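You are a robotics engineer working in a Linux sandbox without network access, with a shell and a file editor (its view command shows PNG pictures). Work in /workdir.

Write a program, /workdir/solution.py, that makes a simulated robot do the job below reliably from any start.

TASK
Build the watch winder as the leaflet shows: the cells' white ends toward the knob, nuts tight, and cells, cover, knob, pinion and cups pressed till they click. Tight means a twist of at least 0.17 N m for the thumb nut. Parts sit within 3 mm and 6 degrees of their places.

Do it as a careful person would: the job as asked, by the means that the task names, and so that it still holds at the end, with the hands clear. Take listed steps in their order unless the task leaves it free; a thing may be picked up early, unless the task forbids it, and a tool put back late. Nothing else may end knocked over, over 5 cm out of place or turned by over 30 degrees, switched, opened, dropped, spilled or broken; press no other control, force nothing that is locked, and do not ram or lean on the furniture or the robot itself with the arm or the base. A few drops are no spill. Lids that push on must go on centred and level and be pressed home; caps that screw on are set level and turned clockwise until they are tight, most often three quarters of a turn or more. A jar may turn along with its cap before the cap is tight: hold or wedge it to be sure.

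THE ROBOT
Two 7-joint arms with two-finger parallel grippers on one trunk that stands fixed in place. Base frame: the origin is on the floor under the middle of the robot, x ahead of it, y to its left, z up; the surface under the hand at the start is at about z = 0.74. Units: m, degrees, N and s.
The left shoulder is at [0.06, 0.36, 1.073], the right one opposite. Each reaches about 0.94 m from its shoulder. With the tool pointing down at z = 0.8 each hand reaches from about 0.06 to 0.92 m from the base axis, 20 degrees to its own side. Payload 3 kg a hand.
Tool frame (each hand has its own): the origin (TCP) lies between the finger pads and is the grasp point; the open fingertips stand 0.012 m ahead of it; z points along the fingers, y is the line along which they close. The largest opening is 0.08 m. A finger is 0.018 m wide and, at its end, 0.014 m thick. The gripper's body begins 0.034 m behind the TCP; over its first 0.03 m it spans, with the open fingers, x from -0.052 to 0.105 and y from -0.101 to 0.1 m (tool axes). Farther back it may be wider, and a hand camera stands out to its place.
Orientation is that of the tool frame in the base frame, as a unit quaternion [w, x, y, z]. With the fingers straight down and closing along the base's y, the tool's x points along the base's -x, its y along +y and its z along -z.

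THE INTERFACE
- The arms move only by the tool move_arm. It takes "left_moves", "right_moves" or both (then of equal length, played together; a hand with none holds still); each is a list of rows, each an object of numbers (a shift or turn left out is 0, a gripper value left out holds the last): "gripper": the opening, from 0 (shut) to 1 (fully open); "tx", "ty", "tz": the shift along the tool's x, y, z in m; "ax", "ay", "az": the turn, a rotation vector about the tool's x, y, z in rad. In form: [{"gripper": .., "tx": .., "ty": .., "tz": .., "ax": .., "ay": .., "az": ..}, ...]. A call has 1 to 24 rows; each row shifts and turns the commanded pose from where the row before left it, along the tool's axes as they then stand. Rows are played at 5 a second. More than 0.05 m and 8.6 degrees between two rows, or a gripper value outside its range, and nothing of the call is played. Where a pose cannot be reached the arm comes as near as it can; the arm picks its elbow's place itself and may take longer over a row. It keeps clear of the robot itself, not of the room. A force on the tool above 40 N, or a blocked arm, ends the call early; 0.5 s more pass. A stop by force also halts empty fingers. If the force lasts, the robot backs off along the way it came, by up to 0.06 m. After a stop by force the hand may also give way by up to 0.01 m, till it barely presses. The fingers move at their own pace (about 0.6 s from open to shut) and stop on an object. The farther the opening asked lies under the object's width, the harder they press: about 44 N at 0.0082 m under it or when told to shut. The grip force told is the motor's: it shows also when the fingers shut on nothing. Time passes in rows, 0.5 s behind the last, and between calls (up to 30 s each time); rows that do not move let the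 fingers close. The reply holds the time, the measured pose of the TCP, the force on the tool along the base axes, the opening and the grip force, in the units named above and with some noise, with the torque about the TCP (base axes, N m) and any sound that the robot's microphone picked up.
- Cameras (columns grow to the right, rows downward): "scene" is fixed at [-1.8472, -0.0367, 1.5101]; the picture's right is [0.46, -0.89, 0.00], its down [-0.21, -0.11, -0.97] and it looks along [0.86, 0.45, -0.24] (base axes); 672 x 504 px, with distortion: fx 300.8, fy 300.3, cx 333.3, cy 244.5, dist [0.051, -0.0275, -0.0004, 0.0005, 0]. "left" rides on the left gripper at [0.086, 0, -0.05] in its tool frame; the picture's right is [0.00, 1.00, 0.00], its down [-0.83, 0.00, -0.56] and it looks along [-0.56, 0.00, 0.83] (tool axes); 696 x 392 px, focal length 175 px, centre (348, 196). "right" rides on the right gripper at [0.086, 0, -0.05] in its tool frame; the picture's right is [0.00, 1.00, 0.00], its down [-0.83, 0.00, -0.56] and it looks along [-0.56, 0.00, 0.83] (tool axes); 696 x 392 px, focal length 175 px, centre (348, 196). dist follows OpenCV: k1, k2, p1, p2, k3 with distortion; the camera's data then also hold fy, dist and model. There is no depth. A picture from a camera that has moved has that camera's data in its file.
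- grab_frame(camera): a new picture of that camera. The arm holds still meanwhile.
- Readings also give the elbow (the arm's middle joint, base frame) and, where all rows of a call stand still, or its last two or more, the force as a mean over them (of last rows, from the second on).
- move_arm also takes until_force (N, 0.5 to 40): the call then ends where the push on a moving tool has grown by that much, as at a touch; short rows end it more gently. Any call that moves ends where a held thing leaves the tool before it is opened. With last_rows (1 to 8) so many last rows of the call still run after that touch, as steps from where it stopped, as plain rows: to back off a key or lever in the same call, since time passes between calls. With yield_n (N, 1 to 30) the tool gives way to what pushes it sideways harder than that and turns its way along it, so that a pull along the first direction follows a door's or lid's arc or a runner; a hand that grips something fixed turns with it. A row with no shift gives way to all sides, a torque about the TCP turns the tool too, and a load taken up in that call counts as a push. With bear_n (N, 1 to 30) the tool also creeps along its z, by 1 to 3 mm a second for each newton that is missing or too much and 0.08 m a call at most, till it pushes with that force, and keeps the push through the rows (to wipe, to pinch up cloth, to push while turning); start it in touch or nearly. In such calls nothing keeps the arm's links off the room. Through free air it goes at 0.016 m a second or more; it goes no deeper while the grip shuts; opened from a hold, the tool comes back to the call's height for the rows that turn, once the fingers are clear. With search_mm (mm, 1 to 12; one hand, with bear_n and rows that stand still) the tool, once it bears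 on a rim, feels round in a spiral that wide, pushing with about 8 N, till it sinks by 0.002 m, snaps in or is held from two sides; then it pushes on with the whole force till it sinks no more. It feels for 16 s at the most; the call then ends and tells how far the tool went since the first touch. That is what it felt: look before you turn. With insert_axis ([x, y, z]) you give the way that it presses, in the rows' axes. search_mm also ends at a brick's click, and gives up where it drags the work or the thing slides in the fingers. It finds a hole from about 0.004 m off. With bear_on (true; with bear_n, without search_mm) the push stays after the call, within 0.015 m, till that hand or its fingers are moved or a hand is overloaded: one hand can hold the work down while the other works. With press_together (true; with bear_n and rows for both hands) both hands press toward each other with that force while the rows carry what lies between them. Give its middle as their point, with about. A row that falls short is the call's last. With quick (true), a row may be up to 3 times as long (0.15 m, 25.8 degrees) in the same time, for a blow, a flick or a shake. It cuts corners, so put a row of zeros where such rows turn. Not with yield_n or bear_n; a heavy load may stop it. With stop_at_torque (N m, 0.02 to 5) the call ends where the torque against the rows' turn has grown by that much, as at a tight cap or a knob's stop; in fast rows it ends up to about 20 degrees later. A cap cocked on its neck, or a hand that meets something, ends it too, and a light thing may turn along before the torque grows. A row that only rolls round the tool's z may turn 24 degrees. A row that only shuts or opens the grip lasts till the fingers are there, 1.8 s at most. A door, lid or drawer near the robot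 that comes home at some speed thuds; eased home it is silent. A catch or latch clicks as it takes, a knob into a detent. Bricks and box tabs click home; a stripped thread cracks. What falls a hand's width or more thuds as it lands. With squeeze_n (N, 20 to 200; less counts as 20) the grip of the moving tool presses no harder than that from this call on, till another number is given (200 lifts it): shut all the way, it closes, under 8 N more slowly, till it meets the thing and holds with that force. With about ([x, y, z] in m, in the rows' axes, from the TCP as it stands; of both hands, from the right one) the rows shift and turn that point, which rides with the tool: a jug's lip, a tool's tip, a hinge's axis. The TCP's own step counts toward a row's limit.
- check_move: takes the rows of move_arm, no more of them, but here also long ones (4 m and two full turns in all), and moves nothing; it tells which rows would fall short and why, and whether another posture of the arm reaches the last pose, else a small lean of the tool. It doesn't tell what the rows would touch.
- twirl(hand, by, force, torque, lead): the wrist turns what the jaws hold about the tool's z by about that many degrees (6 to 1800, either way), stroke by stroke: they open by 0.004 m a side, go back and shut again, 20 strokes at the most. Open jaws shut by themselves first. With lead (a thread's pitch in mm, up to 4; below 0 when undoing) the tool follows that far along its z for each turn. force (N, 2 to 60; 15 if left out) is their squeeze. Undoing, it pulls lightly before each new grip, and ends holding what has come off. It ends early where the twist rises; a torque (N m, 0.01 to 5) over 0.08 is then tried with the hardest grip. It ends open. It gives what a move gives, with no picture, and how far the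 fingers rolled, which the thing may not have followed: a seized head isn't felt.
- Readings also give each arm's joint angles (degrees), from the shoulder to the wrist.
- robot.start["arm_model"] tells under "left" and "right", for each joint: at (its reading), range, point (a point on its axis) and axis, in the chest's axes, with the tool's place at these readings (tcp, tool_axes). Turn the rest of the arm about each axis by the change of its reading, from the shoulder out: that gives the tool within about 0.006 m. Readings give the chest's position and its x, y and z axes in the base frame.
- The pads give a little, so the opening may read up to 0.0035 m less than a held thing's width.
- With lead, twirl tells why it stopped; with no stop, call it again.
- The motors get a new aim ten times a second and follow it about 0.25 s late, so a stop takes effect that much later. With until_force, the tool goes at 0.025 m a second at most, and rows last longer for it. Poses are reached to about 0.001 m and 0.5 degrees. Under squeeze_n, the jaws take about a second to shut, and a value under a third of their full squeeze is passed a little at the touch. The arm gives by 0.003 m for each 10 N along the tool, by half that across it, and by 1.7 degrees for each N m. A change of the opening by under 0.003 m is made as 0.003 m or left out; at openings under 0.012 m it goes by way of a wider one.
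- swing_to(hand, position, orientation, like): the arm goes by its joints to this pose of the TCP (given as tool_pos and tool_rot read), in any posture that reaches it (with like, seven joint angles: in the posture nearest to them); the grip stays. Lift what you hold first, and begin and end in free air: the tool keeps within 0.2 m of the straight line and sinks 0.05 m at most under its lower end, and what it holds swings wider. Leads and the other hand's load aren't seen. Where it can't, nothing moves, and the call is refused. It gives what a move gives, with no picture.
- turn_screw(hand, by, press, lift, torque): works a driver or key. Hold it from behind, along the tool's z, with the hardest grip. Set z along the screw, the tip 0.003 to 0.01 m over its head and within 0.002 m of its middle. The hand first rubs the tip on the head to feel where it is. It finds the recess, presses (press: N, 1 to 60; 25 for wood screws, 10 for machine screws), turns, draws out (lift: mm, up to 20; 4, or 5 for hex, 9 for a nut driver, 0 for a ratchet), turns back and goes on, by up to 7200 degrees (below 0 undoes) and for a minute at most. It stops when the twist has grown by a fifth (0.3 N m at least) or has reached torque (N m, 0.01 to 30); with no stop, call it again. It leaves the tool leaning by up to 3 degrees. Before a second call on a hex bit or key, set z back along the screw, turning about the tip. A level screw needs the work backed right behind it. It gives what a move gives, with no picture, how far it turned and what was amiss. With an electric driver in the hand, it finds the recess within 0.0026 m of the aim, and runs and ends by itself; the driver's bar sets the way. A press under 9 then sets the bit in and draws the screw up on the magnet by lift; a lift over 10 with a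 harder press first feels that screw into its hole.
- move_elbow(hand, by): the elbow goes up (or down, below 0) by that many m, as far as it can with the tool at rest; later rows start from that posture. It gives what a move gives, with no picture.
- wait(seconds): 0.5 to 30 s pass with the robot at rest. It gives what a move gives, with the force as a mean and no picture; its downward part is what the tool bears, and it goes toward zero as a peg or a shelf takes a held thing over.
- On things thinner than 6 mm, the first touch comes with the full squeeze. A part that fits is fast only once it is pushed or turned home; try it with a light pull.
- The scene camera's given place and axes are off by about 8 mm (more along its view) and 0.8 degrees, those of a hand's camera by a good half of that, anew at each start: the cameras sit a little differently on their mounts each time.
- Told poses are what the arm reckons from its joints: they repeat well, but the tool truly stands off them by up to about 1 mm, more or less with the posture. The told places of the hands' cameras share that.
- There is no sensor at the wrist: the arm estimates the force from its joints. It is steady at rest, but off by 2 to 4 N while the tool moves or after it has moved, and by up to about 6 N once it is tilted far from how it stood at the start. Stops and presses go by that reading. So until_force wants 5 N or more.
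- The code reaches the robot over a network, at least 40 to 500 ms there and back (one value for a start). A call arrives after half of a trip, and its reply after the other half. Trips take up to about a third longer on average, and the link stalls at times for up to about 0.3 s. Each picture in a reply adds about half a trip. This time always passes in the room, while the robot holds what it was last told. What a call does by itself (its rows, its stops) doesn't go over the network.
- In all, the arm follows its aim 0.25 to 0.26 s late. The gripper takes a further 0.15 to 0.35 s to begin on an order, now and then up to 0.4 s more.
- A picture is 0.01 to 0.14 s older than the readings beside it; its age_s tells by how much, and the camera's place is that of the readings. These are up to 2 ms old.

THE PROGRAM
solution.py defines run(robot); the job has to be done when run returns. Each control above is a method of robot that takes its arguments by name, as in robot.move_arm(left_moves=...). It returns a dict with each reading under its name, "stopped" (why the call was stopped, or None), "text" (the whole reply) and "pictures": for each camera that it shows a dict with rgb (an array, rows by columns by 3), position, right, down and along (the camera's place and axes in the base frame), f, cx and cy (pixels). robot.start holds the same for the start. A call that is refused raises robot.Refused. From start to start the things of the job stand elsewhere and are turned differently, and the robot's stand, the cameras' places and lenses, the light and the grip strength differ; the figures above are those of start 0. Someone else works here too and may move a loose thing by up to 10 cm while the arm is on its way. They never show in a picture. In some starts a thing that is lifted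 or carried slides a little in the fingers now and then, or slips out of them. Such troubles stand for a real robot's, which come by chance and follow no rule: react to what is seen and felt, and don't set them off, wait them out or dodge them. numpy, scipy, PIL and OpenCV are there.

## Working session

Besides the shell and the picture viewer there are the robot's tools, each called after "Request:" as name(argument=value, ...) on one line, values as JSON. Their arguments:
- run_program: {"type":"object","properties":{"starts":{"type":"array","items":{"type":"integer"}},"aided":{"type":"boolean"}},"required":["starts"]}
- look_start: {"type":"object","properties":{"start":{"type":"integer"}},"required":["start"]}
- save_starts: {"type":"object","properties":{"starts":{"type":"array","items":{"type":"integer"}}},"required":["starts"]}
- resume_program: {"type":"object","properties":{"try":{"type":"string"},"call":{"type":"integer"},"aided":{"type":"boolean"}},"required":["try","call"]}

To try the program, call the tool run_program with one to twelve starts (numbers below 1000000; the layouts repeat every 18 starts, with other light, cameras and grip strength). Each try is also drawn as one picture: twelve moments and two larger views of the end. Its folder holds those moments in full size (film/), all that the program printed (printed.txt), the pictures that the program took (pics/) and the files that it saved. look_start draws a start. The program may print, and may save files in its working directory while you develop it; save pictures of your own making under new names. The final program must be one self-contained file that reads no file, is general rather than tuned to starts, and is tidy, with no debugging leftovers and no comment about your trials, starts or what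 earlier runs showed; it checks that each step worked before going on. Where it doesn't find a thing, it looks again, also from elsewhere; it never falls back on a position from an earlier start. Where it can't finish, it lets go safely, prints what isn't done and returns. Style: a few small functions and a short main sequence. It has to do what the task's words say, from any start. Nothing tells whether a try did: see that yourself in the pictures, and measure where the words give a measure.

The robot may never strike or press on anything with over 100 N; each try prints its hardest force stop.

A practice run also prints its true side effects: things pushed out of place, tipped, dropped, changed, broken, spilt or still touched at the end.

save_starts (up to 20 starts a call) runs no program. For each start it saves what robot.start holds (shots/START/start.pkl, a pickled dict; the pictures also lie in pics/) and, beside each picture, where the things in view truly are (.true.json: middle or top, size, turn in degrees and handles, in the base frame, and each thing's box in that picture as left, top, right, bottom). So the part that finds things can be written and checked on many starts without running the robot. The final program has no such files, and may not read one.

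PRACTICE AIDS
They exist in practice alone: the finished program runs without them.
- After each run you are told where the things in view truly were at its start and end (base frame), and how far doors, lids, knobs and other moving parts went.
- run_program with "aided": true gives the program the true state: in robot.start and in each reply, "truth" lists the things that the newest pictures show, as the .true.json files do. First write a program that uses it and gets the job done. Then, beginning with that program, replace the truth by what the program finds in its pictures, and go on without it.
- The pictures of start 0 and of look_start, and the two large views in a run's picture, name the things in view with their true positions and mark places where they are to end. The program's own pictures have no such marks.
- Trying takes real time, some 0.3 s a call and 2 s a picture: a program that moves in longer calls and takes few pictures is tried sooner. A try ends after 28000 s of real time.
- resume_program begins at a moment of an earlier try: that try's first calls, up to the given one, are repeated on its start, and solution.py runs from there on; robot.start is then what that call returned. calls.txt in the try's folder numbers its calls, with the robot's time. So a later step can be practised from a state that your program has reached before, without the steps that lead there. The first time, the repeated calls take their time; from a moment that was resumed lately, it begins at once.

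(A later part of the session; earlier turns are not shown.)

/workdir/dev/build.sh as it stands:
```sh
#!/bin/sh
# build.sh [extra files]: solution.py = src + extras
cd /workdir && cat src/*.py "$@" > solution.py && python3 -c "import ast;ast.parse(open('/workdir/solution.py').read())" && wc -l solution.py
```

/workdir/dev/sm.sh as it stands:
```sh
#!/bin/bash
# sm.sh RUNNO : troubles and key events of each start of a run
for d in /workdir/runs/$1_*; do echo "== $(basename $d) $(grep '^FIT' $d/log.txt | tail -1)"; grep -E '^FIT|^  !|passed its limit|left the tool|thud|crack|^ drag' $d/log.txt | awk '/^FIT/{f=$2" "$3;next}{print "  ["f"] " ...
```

```bash
cd /workdir; dev/build.sh dev/log.py; cp -r src /tmp/src_043; cat dev/log.py | head -80
```

```text
1888 solution.py


# ======== development logging
import pickle, re, time, os
np.set_printoptions(precision=2,suppress=True,linewidth=200)
LOG=open('log.txt','w'); T0=time.time(); DEV=dict(n=0,clock=0,truth=[],views=[],bench=None,seen={})
def log(*a): print(*a,file=LOG); LOG.flush()
def pstr(T): return np.r_[T[:3,3]*1000,Rotation.from_matrix(T[:3,:3]).as_euler('xyz',degrees=True)].round(1)
def _extra(t): return ' | '.join(l for l in t.split('\n') if not re.match(r'(left|right|clock|chest)',l)).replace("the force on the tool changed by as much as was asked; the commanded pose now lies on the row's line, as far along as the tool got",'TOUCH')[:400]
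_call=Arm.call
def _call2(self,control,**kw):
    def ctl(**kw):
        r=control(**kw); DEV['n']+=1; DEV['clock']=r['clock']; h=self.name; rows=kw.get(h+'_moves')
        w,x,y,z=r[h+'_tool_rot']; T=pose(r[h+'_tool_pos'],turn=Rotation.from_quat([x,y,z,w]).as_matrix())
        o={k:v for k,v in kw.items() if not k.endswith('_moves') and k!='hand'}
        log(f"    #{DEV['n']} {r['clock']:.1f} {h[0]} {len(rows) if rows else '-'}{o or ''} {(T[:3,3]*1000).round(1)} yaw {yaw_of(T[:3,:3]@DOWN):.1f} lean {np.linalg.norm(lean_of(T)):.1f} j {[round(j) for j in r[h+'_joint angles']]} F {[round(f) for f in r[h+'_contact_force']]} w {r[h+'_grip_width']*1000:.1f} g {r[h+'_grasp_force']} {_extra(r['text'])}")
        return r
    return _call(self,ctl,**kw)
Arm.call=_call2
def _look(self):
    r=self.robot.grab_frame(camera=self.name); DEV['n']+=1; pic=r['pictures'][self.name]; v=View(pic,self); v.n=DEV['n']; v.truth=r.get('truth') or []
    b=DEV['bench']; g=self.grasp
    rec=dict(n=v.n,arm=self.name,pic={k:x for k,x in pic.items() if k!='rgb'},tool=self.tool,opening=self.opening,mount=self.mount,truth=v.truth,held=g and (g.thing.kind.name,g.offset),state=_state(b))
    with open('views.pkl','ab') as f: pickle.dump(rec,f)
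    if not DEV.get('saved') is None or True: cv2.imwrite(f'v{v.n}.png',pic['rgb'][:,:,::-1])
    DEV['view']=v; log(f'    #{v.n} look {self.name}'); return v
Arm.look=_look
def _kn(k): return k.name+(f'#{k.upright.postures.index(k)}' if k.tilt else '')
def _state(b):
    return dict(done=len(b.done),surveys=b.surveys,mounts=[a.mount.round(7).tolist() for a in b.arms],table=b.table and b.table.corners.round(4).tolist(),
        things=[(_kn(t.kind),t.pose.round(6).tolist()) for t in (b.leaflet,b.base,*b.rests,*b.loose) if t],
        held=[a.grasp and (_kn(a.grasp.thing.kind),a.grasp.offset.round(6).tolist(),a.grasp.width) for a in b.arms])
NAMES={'base':'winder base','bridge':'brass bridge','cover':'cell cover','cup':'watch cup','pinion':'red pinion','knob':'speed knob'}
def _true(view,kind,p):
    c=[t for t in view.truth if t['name']==NAMES.get(kind.name,kind.name)]
    if not c: return 'no truth'
    t=min(c,key=lambda t:np.linalg.norm(np.array(t['centre'][:2])-p[:2,3]))
    d=p[:3,:3].T@(np.array([*t['centre'][:2],t['foot_top_z'][0]])-p[:3,3])*1000
    return f"true {d.round(1)} h {(t['foot_top_z'][1]-t['foot_top_z'][0])*1000:.0f} dyaw {wrap(t['yaw']-yaw_of(p),kind.period or 360) if kind.period else 0:.0f} tilt {t['tilt']}"
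def _wrap(name,before=None,after=None):
    f=globals()[name]
    def g(*a,**k):
        if before: before(*a,**k)
        try: r=f(*a,**k)
        except Trouble as e: log(f'  !{name}: {e}'); raise
        except Exception as e:
            import traceback; log(f'  !{name}: CRASH',traceback.format_exc()); raise
        if after: after(r,*a,**k)
        return r
    globals()[name]=g
def _fit_before(b,seat):
    log(f"FIT {SEATS.index(seat)} {seat.kind.name} call {DEV['n']} clock {DEV['clock']:.0f} real {time.time()-T0:.0f}")
    with open('states.txt','a') as f: f.write(repr((DEV['n'],_state(b)))+'\n')
_wrap('fit',_fit_before)
_wrap('take_stock',None,lambda r,b,views,kinds: log(' stock',pstr(b.base.pose),len(b.loose),'of',len(SEATS)-len(b.done),' '.join(f'{_kn(t.kind)}{(t.place[:2]*1000).round()}' for t in b.loose)))
_wrap('update_stock',None,lambda r,b,views: log(' stock',pstr(b.base.pose),len(b.loose),'of',len(SEATS)-len(b.done),' '.join(f'{_kn(t.kind)}{(t.place[:2]*1000).round()}' for t in b.loose)))
_wrap('left_in_seat',None,lambda r,b,seat: r and log(' LEFT IN SEAT'))
_wrap('calibrate',None,lambda r,b,arm,marks: log(' mount',arm.name,pstr(arm.mount)))
_wrap('approach',lambda b,g: log(f' approach {_kn(g.thing.kind)} {g.arm.name} {pstr(g.thing.pose)} lean {np.linalg.norm(lean_of(g.tool)):.0f} strain {g.arm.strain(g.tool)}'),
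      lambda r,b,g: log('  there',r,_kn(g.thing.kind),pstr(g.thing.pose),'agree %.2f'%measure(Thing(g.thing.kind,g.thing.pose),[DEV['view']],b.things(but=g.thing),(1.5,)),_true(DEV['view'],g.thing.kind,g.thing.pose)))
def _insp0(b,ts): DEV['i0']=DEV['n']; DEV['l0']=[x for x in b.loose if x not in ts]
def _insp(r,b,ts):
    f=[x for x in b.loose if x not in DEV['l0']]; t=ts[0] if ts else None
    if t: log(f" INSPECT {DEV['i0']} {DEV['n']} {_kn(t.kind)} {pstr(t.pose)[:2]} ->",*([_kn(f[0].kind),pstr(f[0].pose),_true(DEV['view'],t.kind,f[0].pose)] if f else ['nothing',_true(DEV['view'],t.kind,t.pose)]))
_wrap('inspect',_insp0,_insp)
_wrap('set_down',lambda b,g,p: log(f' set_down {g.thing.kind.name} {pstr(p)}'))
_wrap('slide',lambda b,h,st: log(' SLIDE',_kn(h.thing.kind),pstr(st[-1]@h.thing.pose)[:2]))
_wrap('relocate',lambda b,g,p: log(' RELOCATE',_kn(g.thing.kind),pstr(g.offset).round(),'w %.0f'%(g.width*1000)))
_wrap('drag_base',lambda b,route: log(' drag',pstr(b.base.pose),pstr(route[-1])))
_wrap('locate_base',None,lambda r,b,views: log('  base moved %.1f'%(r*1000),pstr(b.base.pose)[[0,1,5]],'agree %.2f'%measure(Thing(BASE,b.base.pose),views,[*b.seated(),*b.loose,*b.loads()],(1.5,)),_true(views[-1],BASE,b.base.pose)))
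def _hold(grasp,view):
    t=grasp.load; p=t.pose; a=refine([t],[view],(2,2,2,4,4,0 if t.kind.round else 2),(),(5,3,2,1.5))
    D=np.linalg.inv(view.tool); d=(D[:3,:3]@(t.place-p[:3,3]))*1000; r=D[:3,:3]@Rotation.from_matrix(t.pose[:3,:3]@p[:3,:3].T).as_rotvec(degrees=True)
    log('  hold agree %.2f'%a,d.round(1),r.round(1),_true(view,t.kind,p))
_wrap('check_hold',lambda g,v:(DEV.update(z=g.offset[2,3]),_hold(g,v)),lambda r,g,v:g.offset[2,3]>DEV['z'] and log('  SLID %.1f'%((g.offset[2,3]-DEV['z'])*1000)))
def _seated(r,bench,arm,seat):
    v=DEV['view']; home=seat.on(bench.base.pose); t=Thing(seat.kind,home); a=refine([t],[v],(1,1,3,2,2,0 if t.kind.round else 2),[bench.base,*bench.seated()])
    if seat.kind in WATCHES: turn_to_crown(t,[v])
    log('  SEATED',seat.kind.name,'click',arm.clicked,'agree %.2f'%a,pstr(np.linalg.inv(home)@t.pose),_true(v,seat.kind,home))
_wrap('confirm',None,_seated)
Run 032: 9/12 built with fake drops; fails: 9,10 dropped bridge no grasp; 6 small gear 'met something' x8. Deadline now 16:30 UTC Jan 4
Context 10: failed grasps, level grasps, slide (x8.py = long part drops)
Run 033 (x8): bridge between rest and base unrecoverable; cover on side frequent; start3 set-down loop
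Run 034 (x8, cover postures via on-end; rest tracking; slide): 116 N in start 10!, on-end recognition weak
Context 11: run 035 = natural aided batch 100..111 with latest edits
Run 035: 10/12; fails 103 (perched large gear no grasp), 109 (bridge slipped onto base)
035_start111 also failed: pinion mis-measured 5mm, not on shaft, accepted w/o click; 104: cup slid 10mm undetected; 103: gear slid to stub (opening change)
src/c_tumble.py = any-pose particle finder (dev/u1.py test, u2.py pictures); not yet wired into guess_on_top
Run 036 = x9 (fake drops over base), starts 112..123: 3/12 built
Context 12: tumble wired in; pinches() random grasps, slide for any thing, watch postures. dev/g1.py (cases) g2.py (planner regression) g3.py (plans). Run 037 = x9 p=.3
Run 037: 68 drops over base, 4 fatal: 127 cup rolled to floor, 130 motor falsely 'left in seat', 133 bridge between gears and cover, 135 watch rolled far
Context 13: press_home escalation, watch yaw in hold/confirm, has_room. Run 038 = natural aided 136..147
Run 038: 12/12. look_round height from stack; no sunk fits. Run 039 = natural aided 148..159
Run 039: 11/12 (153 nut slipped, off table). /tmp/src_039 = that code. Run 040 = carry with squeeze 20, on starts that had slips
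```

Request:
run_program(starts=[182,183,184,185,186,187,188,189,190,191,192,193], aided=true)

```text
start 182: the program ran to its end; ended at 1257 s after 827 calls; force stops 1, the hardest at 40 N; side effects: none; picture: runs/043_start182/film.png
truly, at the start (base frame, m): winder base middle [0.612, -0.042, 0.775], turned -84.0 degrees; motor middle [0.438, 0.026, 0.759], turned -161.0 degrees; small gear middle [0.673, 0.229, 0.747], turned 69.0 degrees; large gear middle [0.758, 0.018, 0.756], turned -153.0 degrees; spacer middle [0.496, 0.406, 0.754], turned 119.0 degrees; small gear middle [0.664, 0.472, 0.747], turned 89.0 degrees; large gear middle [0.448, 0.282, 0.756], turned 53.0 degrees; spacer middle [0.629, 0.338, 0.754], turned -25.0 degrees; brass bridge middle [0.5, -0.075, 0.757], turned -88.0 degrees; gold watch middle [0.664, -0.227, 0.758], turned -22.0 degrees; silver watch middle [0.497, -0.269, 0.758], turned -152.0 degrees; cell middle [0.662, 0.291, 0.747], turned 34.0 degrees; cell middle [0.436, 0.067, 0.747], turned 0.0 degrees; cell cover middle [0.745, 0.234, 0.75], turned 84.0 degrees; red pinion middle [0.584, 0.139, 0.747], turned -163.0 degrees; thumb nut middle [0.593, -0.301, 0.747], turned 145.0 degrees
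truly, at the end (base frame, m): winder base middle [0.613, -0.042, 0.775], turned -85.0 degrees; motor middle [0.633, -0.041, 0.767], turned -85.0 degrees; small gear middle [0.632, -0.023, 0.783], turned 41.0 degrees; large gear middle [0.629, 0.011, 0.792], turned -157.0 degrees; spacer middle [0.625, 0.057, 0.776], turned 63.0 degrees; small gear middle [0.634, -0.058, 0.783], turned 31.0 degrees; large gear middle [0.637, -0.093, 0.792], turned 23.0 degrees; spacer middle [0.641, -0.138, 0.776], turned -68.0 degrees; brass bridge middle [0.633, -0.041, 0.794], turned -86.0 degrees; gold watch middle [0.628, 0.011, 0.83], turned -85.0 degrees; silver watch middle [0.637, -0.093, 0.83], turned -85.0 degrees; cell cover middle [0.575, -0.045, 0.773], turned 95.0 degrees; red pinion middle [0.633, -0.041, 0.782], turned -173.0 degrees; thumb nut middle [0.641, -0.138, 0.803], turned 173.0 degrees; watch cup middle [0.637, -0.093, 0.813], turned 173.0 degrees; thumb nut middle [0.625, 0.057, 0.803], turned 119.0 degrees
The watch winder is built.

start 183: the program ran to its end; ended at 1763 s after 884 calls; force stops 1, the hardest at 40 N; side effects: none; picture: runs/043_start183/film.png
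truly, at the start (base frame, m): winder base middle [0.578, -0.262, 0.775], turned -12.0 degrees; motor middle [0.318, -0.014, 0.759], turned 167.0 degrees; small gear middle [0.552, -0.088, 0.747], turned 140.0 degrees; large gear middle [0.516, 0.031, 0.756], turned -19.0 degrees; spacer middle [0.452, 0.047, 0.754], turned 54.0 degrees; small gear middle [0.465, 0.233, 0.747], turned 145.0 degrees; large gear middle [0.391, 0.174, 0.756], turned 19.0 degrees; spacer middle [0.582, 0.187, 0.754], turned -32.0 degrees; brass bridge middle [0.373, -0.18, 0.757], turned -86.0 degrees; gold watch middle [0.521, -0.576, 0.758], turned 38.0 degrees; silver watch middle [0.762, -0.459, 0.758], turned 16.0 degrees; cell middle [0.735, 0.112, 0.747], turned 111.0 degrees; cell middle [0.468, -0.143, 0.747], turned 171.0 degrees; cell cover middle [0.382, 0.331, 0.75], turned 138.0 degrees; red pinion middle [0.59, 0.12, 0.747], turned -83.0 degrees; thumb nut middle [0.523, -0.37, 0.747], turned 168.0 degrees
truly, at the end (base frame, m): winder base middle [0.578, -0.263, 0.775], turned -12.0 degrees; motor middle [0.581, -0.244, 0.767], turned -12.0 degrees; small gear middle [0.599, -0.248, 0.783], turned 54.0 degrees; large gear middle [0.632, -0.255, 0.792], turned -120.0 degrees; spacer middle [0.678, -0.264, 0.776], turned -50.0 degrees; small gear middle [0.564, -0.24, 0.783], turned 26.0 degrees; large gear middle [0.531, -0.233, 0.792], turned -98.0 degrees; spacer middle [0.486, -0.223, 0.776], turned -134.0 degrees; brass bridge middle [0.582, -0.244, 0.794], turned 168.0 degrees; gold watch middle [0.531, -0.233, 0.83], turned -12.0 degrees; silver watch middle [0.633, -0.255, 0.83], turned -13.0 degrees; cell middle [0.541, -0.294, 0.772], turned -12.0 degrees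; cell middle [0.598, -0.307, 0.772], turned -12.0 degrees; cell cover middle [0.57, -0.301, 0.773], turned -12.0 degrees; thumb nut middle [0.486, -0.223, 0.803], turned 92.0 degrees; watch cup middle [0.632, -0.255, 0.813], turned 153.0 degrees
The watch winder is built.

start 184: the program ran to its end; ended at 1794 s after 996 calls; force stops 0; side effects: none; picture: runs/043_start184/film.png
truly, at the start (base frame, m): winder base middle [0.724, -0.105, 0.775], turned -163.0 degrees; motor middle [0.7, 0.18, 0.759], turned 72.0 degrees; small gear middle [0.693, 0.017, 0.747], turned -67.0 degrees; large gear middle [0.59, 0.374, 0.756], turned -88.0 degrees; spacer middle [0.783, 0.133, 0.754], turned 71.0 degrees; small gear middle [0.724, 0.347, 0.747], turned -160.0 degrees; large gear middle [0.498, 0.249, 0.756], turned 73.0 degrees; spacer middle [0.837, 0.043, 0.754], turned -107.0 degrees; brass bridge middle [0.54, -0.099, 0.757], turned -97.0 degrees; gold watch middle [0.512, -0.421, 0.758], turned 178.0 degrees; silver watch middle [0.786, -0.345, 0.758], turned 159.0 degrees; cell middle [0.656, 0.229, 0.747], turned -157.0 degrees; cell middle [0.485, 0.144, 0.747], turned -116.0 degrees; cell cover middle [0.592, 0.228, 0.75], turned -85.0 degrees; red pinion middle [0.615, 0.125, 0.747], turned 62.0 degrees; thumb nut middle [0.873, -0.295, 0.747], turned -128.0 degrees
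truly, at the end (base frame, m): winder base middle [0.696, -0.144, 0.775], turned -153.0 degrees; large gear middle [0.751, -0.139, 0.792], turned -172.0 degrees; spacer middle [0.792, -0.118, 0.776], turned 24.0 degrees; large gear middle [0.658, -0.185, 0.792], turned -10.0 degrees; spacer middle [0.617, -0.206, 0.776], turned -96.0 degrees; brass bridge middle [0.705, -0.162, 0.794], turned -154.0 degrees; gold watch middle [0.752, -0.139, 0.83], turned -154.0 degrees; silver watch middle [0.659, -0.185, 0.83], turned -152.0 degrees; cell cover middle [0.679, -0.11, 0.773], turned -153.0 degrees; thumb nut middle [0.793, -0.118, 0.803], turned 168.0 degrees; watch cup middle [0.658, -0.185, 0.813], turned -96.0 degrees; thumb nut middle [0.617, -0.206, 0.803], turned 82.0 degrees; watch cup middle [0.751, -0.139, 0.813], turned 20.0 degrees; speed knob middle [0.602, -0.149, 0.77], turned 10.0 degrees
The watch winder is built.

start 185: the program ran to its end; ended at 1330 s after 878 calls; force stops 0; side effects: none; picture: runs/043_start185/film.png
truly, at the start (base frame, m): winder base middle [0.647, -0.077, 0.775], turned -88.0 degrees; motor middle [0.638, 0.248, 0.759], turned 71.0 degrees; small gear middle [0.776, 0.329, 0.747], turned -106.0 degrees; large gear middle [0.852, 0.325, 0.756], turned 81.0 degrees; spacer middle [0.712, 0.19, 0.754], turned -54.0 degrees; small gear middle [0.693, 0.336, 0.747], turned -126.0 degrees; large gear middle [0.562, 0.42, 0.756], turned -94.0 degrees; spacer middle [0.482, 0.122, 0.754], turned 20.0 degrees; brass bridge middle [0.492, -0.032, 0.757], turned -90.0 degrees; gold watch middle [0.755, -0.514, 0.758], turned -32.0 degrees; silver watch middle [0.785, -0.408, 0.758], turned -35.0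 degrees; cell middle [0.769, 0.075, 0.747], turned -45.0 degrees; cell middle [0.807, -0.149, 0.747], turned 48.0 degrees; cell cover middle [0.532, 0.295, 0.75], turned -112.0 degrees; red pinion middle [0.775, -0.067, 0.747], turned 105.0 degrees; thumb nut middle [0.635, -0.307, 0.747], turned -63.0 degrees
truly, at the end (base frame, m): winder base middle [0.648, -0.077, 0.775], turned -88.0 degrees; motor middle [0.667, -0.077, 0.767], turned 92.0 degrees; small gear middle [0.667, -0.058, 0.783], turned -150.0 degrees; large gear middle [0.666, -0.025, 0.792], turned 37.0 degrees; spacer middle [0.664, 0.022, 0.776], turned -82.0 degrees; small gear middle [0.668, -0.094, 0.783], turned -168.0 degrees; large gear middle [0.669, -0.129, 0.792], turned -136.0 degrees; spacer middle [0.671, -0.174, 0.776], turned 21.0 degrees; brass bridge middle [0.668, -0.077, 0.794], turned -88.0 degrees; gold watch middle [0.665, -0.025, 0.83], turned -88.0 degrees; silver watch middle [0.669, -0.129, 0.83], turned -88.0 degrees; cell cover middle [0.61, -0.079, 0.773], turned -88.0 degrees; red pinion middle [0.667, -0.077, 0.782], turned 136.0 degrees; thumb nut middle [0.671, -0.175, 0.803], turned -32.0 degrees; watch cup middle [0.666, -0.025, 0.813], turned -134.0 degrees; thumb nut middle [0.664, 0.021, 0.803], turned -39.0 degrees
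The watch winder is built.

start 186: the program ran to its end; ended at 1345 s after 870 calls; force stops 0; side effects: none; picture: runs/043_start186/film.png
truly, at the start (base frame, m): winder base middle [0.677, -0.019, 0.775], turned -89.0 degrees; motor middle [0.49, -0.18, 0.759], turned 2.0 degrees; small gear middle [0.822, 0.022, 0.747], turned 164.0 degrees; large gear middle [0.783, -0.041, 0.756], turned -2.0 degrees; spacer middle [0.812, 0.277, 0.754], turned 6.0 degrees; small gear middle [0.498, 0.274, 0.747], turned -96.0 degrees; large gear middle [0.665, 0.284, 0.756], turned 58.0 degrees; spacer middle [0.585, 0.162, 0.754], turned -145.0 degrees; brass bridge middle [0.531, -0.016, 0.757], turned -87.0 degrees; gold watch middle [0.722, -0.247, 0.758], turned 170.0 degrees; silver watch middle [0.83, -0.291, 0.758], turned 132.0 degrees; cell middle [0.651, 0.445, 0.747], turned 35.0 degrees; cell middle [0.529, 0.402, 0.747], turned 51.0 degrees; cell cover middle [0.772, 0.183, 0.75], turned -112.0 degrees; red pinion middle [0.797, 0.089, 0.747], turned -67.0 degrees; thumb nut middle [0.588, -0.385, 0.747], turned -112.0 degrees
truly, at the end (base frame, m): winder base middle [0.674, -0.018, 0.775], turned -88.0 degrees; motor middle [0.694, -0.018, 0.767], turned 92.0 degrees; small gear middle [0.693, 0.0, 0.783], turned -155.0 degrees; large gear middle [0.692, 0.034, 0.792], turned -53.0 degrees; spacer middle [0.691, 0.08, 0.776], turned -42.0 degrees; small gear middle [0.694, -0.036, 0.783], turned -123.0 degrees; large gear middle [0.695, -0.07, 0.792], turned 20.0 degrees; spacer middle [0.696, -0.116, 0.776], turned -136.0 degrees; brass bridge middle [0.693, -0.018, 0.794], turned -89.0 degrees; gold watch middle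 [0.692, 0.034, 0.83], turned -89.0 degrees; silver watch middle [0.695, -0.069, 0.83], turned -88.0 degrees; cell cover middle [0.636, -0.019, 0.773], turned -88.0 degrees; red pinion middle [0.694, -0.018, 0.782], turned -98.0 degrees; thumb nut middle [0.696, -0.116, 0.803], turned -86.0 degrees; watch cup middle [0.695, -0.07, 0.813], turned -103.0 degrees; thumb nut middle [0.691, 0.08, 0.803], turned -45.0 degrees
The watch winder is built.

start 187: the program ran to its end; ended at 1513 s after 961 calls; force stops 0; side effects: none; picture: runs/043_start187/film.png
truly, at the start (base frame, m): winder base middle [0.784, 0.02, 0.775], turned -17.0 degrees; motor middle [0.726, 0.281, 0.759], turned -29.0 degrees; small gear middle [0.546, 0.116, 0.747], turned -156.0 degrees; large gear middle [0.552, 0.262, 0.756], turned 46.0 degrees; spacer middle [0.68, 0.276, 0.754], turned 95.0 degrees; small gear middle [0.624, 0.253, 0.747], turned 15.0 degrees; large gear middle [0.703, 0.155, 0.756], turned 44.0 degrees; spacer middle [0.728, 0.22, 0.754], turned -11.0 degrees; brass bridge middle [0.614, -0.073, 0.757], turned -89.0 degrees; gold watch middle [0.711, -0.188, 0.758], turned 140.0 degrees; silver watch middle [0.693, -0.324, 0.758], turned -39.0 degrees; cell middle [0.895, 0.394, 0.747], turned 177.0 degrees; cell middle [0.542, 0.049, 0.747], turned 171.0 degrees; cell cover middle [0.598, 0.397, 0.75], turned -81.0 degrees; red pinion middle [0.527, 0.201, 0.747], turned -79.0 degrees; thumb nut middle [0.565, -0.511, 0.747], turned -157.0 degrees
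truly, at the end (base frame, m): winder base middle [0.713, 0.057, 0.775], turned -67.0 degrees; motor middle [0.731, 0.065, 0.767], turned -67.0 degrees; small gear middle [0.724, 0.082, 0.783], turned -133.0 degrees; large gear middle [0.751, 0.017, 0.792], turned 41.0 degrees; spacer middle [0.693, 0.155, 0.776], turned 88.0 degrees; small gear middle [0.738, 0.049, 0.783], turned 3.0 degrees; large gear middle [0.711, 0.113, 0.792], turned 41.0 degrees; spacer middle [0.769, -0.025, 0.776], turned 11.0 degrees; brass bridge middle [0.731, 0.065, 0.794], turned -67.0 degrees; gold watch middle [0.71, 0.113, 0.83], turned -66.0 degrees; silver watch middle [0.751, 0.017, 0.83], turned -67.0 degrees; cell cover middle [0.678, 0.042, 0.773], turned -67.0 degrees; red pinion middle [0.731, 0.065, 0.782], turned -90.0 degrees; thumb nut middle [0.769, -0.025, 0.803], turned -95.0 degrees; watch cup middle [0.711, 0.113, 0.813], turned -11.0 degrees; thumb nut middle [0.693, 0.155, 0.803], turned 154.0 degrees
The watch winder is built.

start 188: the program ran to its end; ended at 1608 s after 1041 calls; force stops 0; side effects: none; picture: runs/043_start188/film.png
truly, at the start (base frame, m): winder base middle [0.567, -0.13, 0.775], turned -95.0 degrees; small gear middle [0.73, 0.408, 0.747], turned 84.0 degrees; large gear middle [0.576, 0.092, 0.756], turned 43.0 degrees; spacer middle [0.527, 0.158, 0.754], turned 14.0 degrees; small gear middle [0.595, 0.277, 0.747], turned -152.0 degrees; large gear middle [0.52, 0.264, 0.756], turned 98.0 degrees; spacer middle [0.519, 0.195, 0.754], turned 131.0 degrees; brass bridge middle [0.444, -0.1, 0.757], turned -95.0 degrees; gold watch middle [0.704, -0.083, 0.758], turned -138.0 degrees; silver watch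 middle [0.537, -0.323, 0.758], turned -53.0 degrees; cell middle [0.673, 0.103, 0.747], turned 39.0 degrees; cell middle [0.692, 0.04, 0.747], turned 13.0 degrees; cell cover middle [0.455, 0.295, 0.75], turned -90.0 degrees; red pinion middle [0.626, 0.15, 0.747], turned -20.0 degrees; thumb nut middle [0.386, 0.023, 0.747], turned -164.0 degrees; watch cup middle [0.495, -0.427, 0.754], turned 113.0 degrees
truly, at the end (base frame, m): winder base middle [0.566, -0.131, 0.775], turned -94.0 degrees; motor middle [0.586, -0.133, 0.767], turned -94.0 degrees; large gear middle [0.582, -0.185, 0.792], turned 38.0 degrees; spacer middle [0.579, -0.23, 0.776], turned 11.0 degrees; large gear middle [0.59, -0.081, 0.792], turned 64.0 degrees; brass bridge middle [0.586, -0.132, 0.794], turned -94.0 degrees; gold watch middle [0.589, -0.081, 0.83], turned -94.0 degrees; silver watch middle [0.581, -0.185, 0.83], turned -94.0 degrees; cell cover middle [0.528, -0.128, 0.773], turned -94.0 degrees; thumb nut middle [0.579, -0.23, 0.803], turned 172.0 degrees; watch cup middle [0.59, -0.081, 0.813], turned 166.0 degrees; watch cup middle [0.582, -0.185, 0.813], turned -49.0 degrees; speed knob middle [0.522, -0.214, 0.77], turned 163.0 degrees; cooling coil middle [0.48, 0.83, 0.782], turned -90.0 degrees
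Attempt 1: the cell slipped out of the fingers.
Attempt 1: the knob slipped out of the fingers.
Attempt 1: the thumb nut slipped out of the fingers.
The watch winder is built.

start 189: the program ran to its end; ended at 1246 s after 847 calls; force stops 0; side effects: none; picture: runs/043_start189/film.png
truly, at the start (base frame, m): winder base middle [0.625, -0.181, 0.775], turned -102.0 degrees; motor middle [0.525, 0.182, 0.759], turned -46.0 degrees; small gear middle [0.341, 0.071, 0.747], turned -110.0 degrees; large gear middle [0.592, 0.149, 0.756], turned -114.0 degrees; spacer middle [0.564, 0.024, 0.754], turned -140.0 degrees; small gear middle [0.598, -0.028, 0.747], turned -153.0 degrees; large gear middle [0.665, 0.059, 0.756], turned -41.0 degrees; spacer middle [0.583, 0.277, 0.754], turned -2.0 degrees; brass bridge middle [0.362, -0.108, 0.757], turned -91.0 degrees; gold watch middle [0.457, -0.49, 0.758], turned 11.0 degrees; silver watch middle [0.556, -0.461, 0.758], turned -127.0 degrees; cell middle [0.729, 0.209, 0.747], turned -44.0 degrees; cell middle [0.449, 0.093, 0.747], turned 98.0 degrees; cell cover middle [0.391, 0.256, 0.75], turned -132.0 degrees; red pinion middle [0.501, -0.079, 0.747], turned -16.0 degrees; thumb nut middle [0.346, -0.524, 0.747], turned 179.0 degrees
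truly, at the end (base frame, m): winder base middle [0.615, -0.182, 0.775], turned -93.0 degrees; motor middle [0.635, -0.183, 0.767], turned -92.0 degrees; small gear middle [0.634, -0.201, 0.783], turned -127.0 degrees; large gear middle [0.637, -0.131, 0.792], turned -128.0 degrees; spacer middle [0.631, -0.281, 0.776], turned -127.0 degrees; large gear middle [0.633, -0.235, 0.792], turned 15.0 degrees; spacer middle [0.639, -0.085, 0.776], turned -35.0 degrees; brass bridge middle [0.635, -0.183, 0.794], turned -92.0 degrees; gold watch middle [0.636, -0.131, 0.83], turned -93.0 degrees; silver watch middle [0.633, -0.236, 0.83], turned -92.0 degrees; cell cover middle [0.577, -0.18, 0.773], turned -93.0 degrees; red pinion middle [0.635, -0.183, 0.782], turned -4.0 degrees; thumb nut middle [0.639, -0.085, 0.803], turned -126.0 degrees; watch cup middle [0.637, -0.131, 0.813], turned -128.0 degrees; thumb nut middle [0.631, -0.281, 0.803], turned 153.0 degrees; watch cup middle [0.633, -0.235, 0.813], turned -23.0 degrees
The watch winder is built.

start 190: the program ran to its end; ended at 2094 s after 1177 calls; force stops 0; side effects: none; picture: runs/043_start190/film.png
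truly, at the start (base frame, m): winder base middle [0.525, -0.13, 0.775], turned -90.0 degrees; motor middle [0.44, 0.158, 0.759], turned -88.0 degrees; small gear middle [0.679, 0.022, 0.747], turned 136.0 degrees; large gear middle [0.359, 0.24, 0.756], turned -139.0 degrees; spacer middle [0.329, 0.324, 0.754], turned 169.0 degrees; small gear middle [0.436, 0.236, 0.747], turned 153.0 degrees; large gear middle [0.563, 0.089, 0.756], turned 127.0 degrees; spacer middle [0.687, -0.106, 0.754], turned 174.0 degrees; brass bridge middle [0.357, -0.199, 0.757], turned -102.0 degrees; gold watch middle [0.544, -0.446, 0.758], turned 170.0 degrees; silver watch middle [0.548, -0.311, 0.758], turned -26.0 degrees; cell middle [0.519, 0.236, 0.747], turned -172.0 degrees; cell middle [0.486, 0.074, 0.747], turned 102.0 degrees; cell cover middle [0.632, 0.282, 0.75], turned 18.0 degrees; red pinion middle [0.413, 0.003, 0.747], turned -63.0 degrees; thumb nut middle [0.433, -0.099, 0.747], turned 167.0 degrees
truly, at the end (base frame, m): winder base middle [0.525, -0.131, 0.775], turned -90.0 degrees; motor middle [0.546, -0.131, 0.767], turned -90.0 degrees; small gear middle [0.546, -0.113, 0.783], turned 73.0 degrees; large gear middle [0.546, -0.079, 0.792], turned -162.0 degrees; small gear middle [0.545, -0.149, 0.783], turned 117.0 degrees; large gear middle [0.545, -0.183, 0.792], turned 113.0 degrees; spacer middle [0.545, -0.229, 0.776], turned -105.0 degrees; brass bridge middle [0.546, -0.131, 0.794], turned -90.0 degrees; gold watch middle [0.546, -0.079, 0.83], turned -91.0 degrees; silver watch middle [0.545, -0.184, 0.83], turned -90.0 degrees; cell cover middle [0.487, -0.131, 0.773], turned -90.0 degrees; red pinion middle [0.546, -0.131, 0.782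], turned -63.0 degrees; thumb nut middle [0.545, -0.229, 0.803], turned -159.0 degrees; watch cup middle [0.545, -0.183, 0.813], turned 158.0 degrees; thumb nut middle [0.546, -0.033, 0.803], turned -122.0 degrees; watch cup middle [0.546, -0.079, 0.813], turned -22.0 degrees
Attempt 1: the spacer slipped out of the fingers.
Attempt 1: the spacer slipped out of the fingers.
The watch winder is built.

start 191: the program ran to its end; ended at 1200 s after 815 calls; force stops 0; side effects: none; picture: runs/043_start191/film.png
truly, at the start (base frame, m): winder base middle [0.632, -0.061, 0.775], turned -83.0 degrees; motor middle [0.694, 0.097, 0.759], turned -108.0 degrees; small gear middle [0.505, 0.017, 0.747], turned -132.0 degrees; large gear middle [0.372, 0.189, 0.756], turned 99.0 degrees; spacer middle [0.511, 0.337, 0.754], turned -23.0 degrees; small gear middle [0.533, 0.179, 0.747], turned 24.0 degrees; large gear middle [0.469, 0.281, 0.756], turned 98.0 degrees; spacer middle [0.399, 0.262, 0.754], turned 174.0 degrees; brass bridge middle [0.417, -0.102, 0.757], turned -68.0 degrees; gold watch middle [0.523, -0.372, 0.758], turned -49.0 degrees; silver watch middle [0.632, -0.337, 0.758], turned -143.0 degrees; cell middle [0.685, 0.159, 0.747], turned -4.0 degrees; cell middle [0.531, -0.121, 0.747], turned 73.0 degrees; cell cover middle [0.635, 0.34, 0.75], turned 65.0 degrees; red pinion middle [0.583, 0.166, 0.747], turned 126.0 degrees; thumb nut middle [0.377, -0.544, 0.747], turned -171.0 degrees
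truly, at the end (base frame, m): winder base middle [0.629, -0.06, 0.775], turned -83.0 degrees; motor middle [0.648, -0.058, 0.767], turned -83.0 degrees; small gear middle [0.651, -0.076, 0.783], turned -141.0 degrees; large gear middle [0.642, -0.007, 0.792], turned 90.0 degrees; spacer middle [0.661, -0.155, 0.776], turned -62.0 degrees; small gear middle [0.647, -0.04, 0.783], turned 0.0 degrees; large gear middle [0.655, -0.11, 0.792], turned 74.0 degrees; spacer middle [0.637, 0.039, 0.776], turned 149.0 degrees; brass bridge middle [0.649, -0.058, 0.794], turned -83.0 degrees; gold watch middle [0.642, -0.007, 0.83], turned -83.0 degrees; silver watch middle [0.655, -0.11, 0.83], turned -83.0 degrees; cell cover middle [0.591, -0.065, 0.773], turned 97.0 degrees; red pinion middle [0.648, -0.058, 0.782], turned 109.0 degrees; thumb nut middle [0.66, -0.155, 0.803], turned -107.0 degrees; watch cup middle [0.642, -0.007, 0.813], turned -36.0 degrees; thumb nut middle [0.637, 0.039, 0.803], turned 138.0 degrees
The watch winder is built.

start 192: the program ran to its end; ended at 1319 s after 863 calls; force stops 0; side effects: none; picture: runs/043_start192/film.png
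truly, at the start (base frame, m): winder base middle [0.664, -0.072, 0.775], turned 95.0 degrees; motor middle [0.827, -0.029, 0.759], turned 68.0 degrees; small gear middle [0.552, 0.035, 0.747], turned -84.0 degrees; large gear middle [0.852, 0.223, 0.756], turned -151.0 degrees; spacer middle [0.6, 0.351, 0.754], turned 81.0 degrees; small gear middle [0.72, 0.26, 0.747], turned -26.0 degrees; large gear middle [0.796, 0.406, 0.756], turned -58.0 degrees; spacer middle [0.641, 0.44, 0.754], turned -98.0 degrees; brass bridge middle [0.495, -0.095, 0.757], turned -89.0 degrees; gold watch middle [0.488, -0.256, 0.758], turned -92.0 degrees; silver watch middle [0.692, -0.318, 0.758], turned -136.0 degrees; cell middle [0.642, 0.156, 0.747], turned 91.0 degrees; cell middle [0.705, 0.207, 0.747], turned 175.0 degrees; cell cover middle [0.579, 0.287, 0.75], turned -25.0 degrees; red pinion middle [0.49, 0.093, 0.747], turned 21.0 degrees; thumb nut middle [0.792, -0.416, 0.747], turned 140.0 degrees
truly, at the end (base frame, m): winder base middle [0.662, -0.071, 0.775], turned 95.0 degrees; motor middle [0.642, -0.074, 0.767], turned 95.0 degrees; large gear middle [0.647, -0.125, 0.792], turned -146.0 degrees; spacer middle [0.633, 0.025, 0.776], turned 43.0 degrees; large gear middle [0.637, -0.022, 0.792], turned -84.0 degrees; spacer middle [0.651, -0.171, 0.776], turned -132.0 degrees; brass bridge middle [0.642, -0.073, 0.794], turned -85.0 degrees; gold watch middle [0.647, -0.125, 0.83], turned 95.0 degrees; silver watch middle [0.637, -0.021, 0.83], turned 95.0 degrees; cell cover middle [0.7, -0.068, 0.773], turned -85.0 degrees; thumb nut middle [0.651, -0.171, 0.803], turned 173.0 degrees; watch cup middle [0.637, -0.022, 0.813], turned 34.0 degrees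; thumb nut middle [0.633, 0.024, 0.803], turned 166.0 degrees; watch cup middle [0.647, -0.125, 0.813], turned -128.0 degrees; speed knob middle [0.692, 0.018, 0.77], turned 3.0 degrees
The watch winder is built.

start 193: the program ran to its end; ended at 1666 s after 938 calls; force stops 1, the hardest at 40 N; side effects: none; picture: runs/043_start193/film.png
truly, at the start (base frame, m): winder base middle [0.761, 0.02, 0.775], turned -33.0 degrees; motor middle [0.822, -0.131, 0.759], turned 77.0 degrees; small gear middle [0.737, 0.351, 0.747], turned -116.0 degrees; large gear middle [0.765, 0.25, 0.756], turned -41.0 degrees; spacer middle [0.807, 0.173, 0.754], turned 85.0 degrees; small gear middle [0.67, 0.432, 0.747], turned 112.0 degrees; large gear middle [0.885, 0.385, 0.756], turned -111.0 degrees; spacer middle [0.856, 0.224, 0.754], turned 45.0 degrees; brass bridge middle [0.585, -0.019, 0.757], turned -88.0 degrees; gold watch middle [0.786, -0.282, 0.758], turned 130.0 degrees; silver watch middle [0.892, -0.198, 0.758], turned 99.0 degrees; cell middle [0.549, 0.329, 0.747], turned -70.0 degrees; cell middle [0.677, 0.233, 0.747], turned -121.0 degrees; cell cover middle [0.789, 0.496, 0.75], turned 27.0 degrees; red pinion middle [0.529, 0.211, 0.747], turned 158.0 degrees; thumb nut middle [0.615, -0.157, 0.747], turned -73.0 degrees
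truly, at the end (base frame, m): winder base middle [0.707, 0.013, 0.775], turned -59.0 degrees; motor middle [0.724, 0.024, 0.767], turned 121.0 degrees; small gear middle [0.715, 0.039, 0.783], turned -129.0 degrees; large gear middle [0.751, -0.021, 0.792], turned -41.0 degrees; spacer middle [0.774, -0.061, 0.776], turned 115.0 degrees; small gear middle [0.733, 0.008, 0.783], turned 97.0 degrees; large gear middle [0.698, 0.068, 0.792], turned -131.0 degrees; spacer middle [0.675, 0.108, 0.776], turned 75.0 degrees; brass bridge middle [0.724, 0.024, 0.794], turned -60.0 degrees; gold watch middle [0.698, 0.069, 0.83], turned -59.0 degrees; silver watch middle [0.75, -0.021, 0.83], turned -58.0 degrees; cell cover middle [0.675, -0.006, 0.773], turned -59.0 degrees; red pinion middle [0.724, 0.024, 0.782], turned 162.0 degrees; thumb nut middle [0.774, -0.061, 0.803], turned -30.0 degrees; watch cup middle [0.698, 0.068, 0.813], turned 122.0 degrees; thumb nut middle [0.675, 0.108, 0.803], turned 28.0 degrees
The watch winder is built.
```

```bash
cd /workdir; grep -c leant runs/043*/log.txt; dev/sm.sh 043 200; grep -h "torque asked" runs/043*/log.txt | wc -l; grep -h "torque asked" runs/043_start182/log.txt | cut -c1-500
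```

```text
runs/043_start182/log.txt:0
runs/043_start183/log.txt:0
runs/043_start184/log.txt:0
runs/043_start185/log.txt:0
runs/043_start186/log.txt:0
runs/043_start187/log.txt:0
runs/043_start188/log.txt:0
runs/043_start189/log.txt:0
runs/043_start190/log.txt:0
runs/043_start191/log.txt:0
runs/043_start192/log.txt:0
runs/043_start193/log.txt:0
== 043_start182 FIT 18 silver watch call 793 clock 1207 real 1307
  [2 knob]     #180 297.1 r 9{'until_force': 26} [ 582.1 -132.4  789.6] yaw 95.4 lean 0.5 F [-1, -1, 2] w 0.0 g 28.2 heard: snap |  stopped in row 6 (right hand): the force on the tool passed its limi
== 043_start183 FIT 18 silver watch call 846 clock 1698 real 1775
  [0 cell]     #84 194.6 r 13{'until_force': 8} [ 458.8 -138.3  752.7] yaw 149.9 lean 0.3 F [0, 1, 0] w 23.9 g 0.1  stopped in row 13 (right hand): the force on the tool passed its limit at 40 N 
== 043_start184 FIT 18 silver watch call 958 clock 1731 real 1702
  []  drag [ 724.8 -104.4  740.     0.     0.  -163.2] [ 694.8 -144.4  740.     0.     0.  -153.2]
== 043_start185 FIT 18 silver watch call 840 clock 1281 real 1389
== 043_start186 FIT 18 silver watch call 832 clock 1292 real 1436
== 043_start187 FIT 18 silver watch call 911 clock 1429 real 1642
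  []  drag [782.4  20.2 740.    0.    0.  -16.8] [712.4  60.2 740.    0.    0.  -76.8]
== 043_start188 FIT 18 silver watch call 1003 clock 1562 real 1595
  [1 cell]     #101 169.1 l 3 [672.3 103.  773.6] yaw 38.8 lean 0.4 F [0, -2, 1] w 0.0 g 0.6 stopped in row 3 (left hand): the held thing left the tool; the commanded pose is now the measured one
  [1 cell]   !fit: the cell slipped out of the fingers
  [2 knob]     #219 347.2 r 10 [ 385.1 -296.7  808.7] yaw 59.8 lean 0.1 F [0, 0, -2] w 9.4 g 0.3 stopped in row 1 (right hand): the held thing left the tool; the commanded pose is now the measured one
  [2 knob]   !fit: the knob slipped out of the fingers
  [13 thumb]     #644 998.8 r 3 [384.9  23.3 773.5] yaw 89.7 lean 0.2 F [-1, 1, 0] w 16.8 g 0.0 stopped in row 3 (right hand): the held thing left the tool; the commanded pose is now the measured one
  [13 thumb]   !fit: the thumb nut slipped out of the fingers
== 043_start189 FIT 18 silver watch call 814 clock 1199 real 1352
  []  drag [ 625.9 -181.2  740.     0.     0.  -101.8] [ 615.9 -181.2  740.     0.     0.   -91.8]
== 043_start190 FIT 18 silver watch call 1139 clock 2039 real 1871
  [10 spacer]     #400 656.6 r 16 [ 646.1 -142.4  852.6] yaw 47.3 lean 0.3 F [-2, -1, 0] w 0.0 g 0.1 head pan, tilt: [-8.0, 52.3] | stopped in row 5 (right hand): the held thing left the tool; the com
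  [10 spacer]   !fit: the spacer slipped out of the fingers
  [11 spacer]     #648 1167.6 l 20 [527.5  -1.1 852.2] yaw -86.5 lean 0.2 F [-1, 2, 2] w 0.0 g 0.1 head pan, tilt: [-8.0, 52.3] | stopped in row 19 (left hand): the held thing left the tool; the comma
  [11 spacer]   !fit: the spacer slipped out of the fingers
== 043_start191 FIT 18 silver watch call 777 clock 1149 real 1256
== 043_start192 FIT 18 silver watch call 829 clock 1267 real 1380
== 043_start193 FIT 18 silver watch call 879 clock 1572 real 1618
  []  drag [760.6  19.6 740.    0.    0.  -32.9] [710.6  19.6 740.    0.    0.  -62.9]
  [0 cell]     #111 221.3 l 11{'until_force': 24} [694.  -26.3 776.8] yaw -60.0 lean 0.0 F [-2, 1, 3] w 13.1 g 18.3 head pan, tilt: [-1.6, 43.8] | heard: snap |  stopped in row 11 (left hand): the for
48
    #578 878.3 r -{'by': 720, 'force': 60, 'torque': 0.25, 'lead': 1} [ 639.6 -138.4  812. ] yaw -18.8 lean 0.8 j [-3, 37, 25, 110, -26, 37, 57] F [0, 1, 1] w 35.4 g 0.1 stops so far: 1, the hardest at 40 N | fingers rolled: 64.0 | strokes: 3 | stopped: the twist at the wrist rose to the torque asked for
    #584 896.9 r -{'by': 720, 'force': 60, 'torque': 0.25, 'lead': 1} [ 640.  -138.5  812.5] yaw 65.8 lean 0.2 j [-16, 43, 39, 109, -39, 43, -20] F [-1, 0, 0] w 35.4 g 0.1 stops so far: 1, the hardest at 40 N | fingers rolled: 1.0 | strokes: 2 | stopped: the twist at the wrist rose to the torque asked for
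    #689 1058.7 r -{'by': 720, 'force': 60, 'torque': 0.25, 'lead': 1} [624.   56.7 811.5] yaw -21.7 lean 0.1 j [29, 46, 9, 89, -10, 45, 64] F [-1, 0, -1] w 36.5 g 0.1 stops so far: 1, the hardest at 40 N | fingers rolled: 84.0 | strokes: 3 | stopped: the twist at the wrist rose to the torque asked for
    #695 1078.2 r -{'by': 720, 'force': 60, 'torque': 0.25, 'lead': 1} [624.3  55.4 812.4] yaw 74.2 lean 0.4 j [15, 49, 26, 89, -26, 48, -24] F [1, -1, 0] w 36.5 g 0.1 stops so far: 1, the hardest at 40 N | fingers rolled: 2.0 | strokes: 2 | stopped: the twist at the wrist rose to the torque asked for
```

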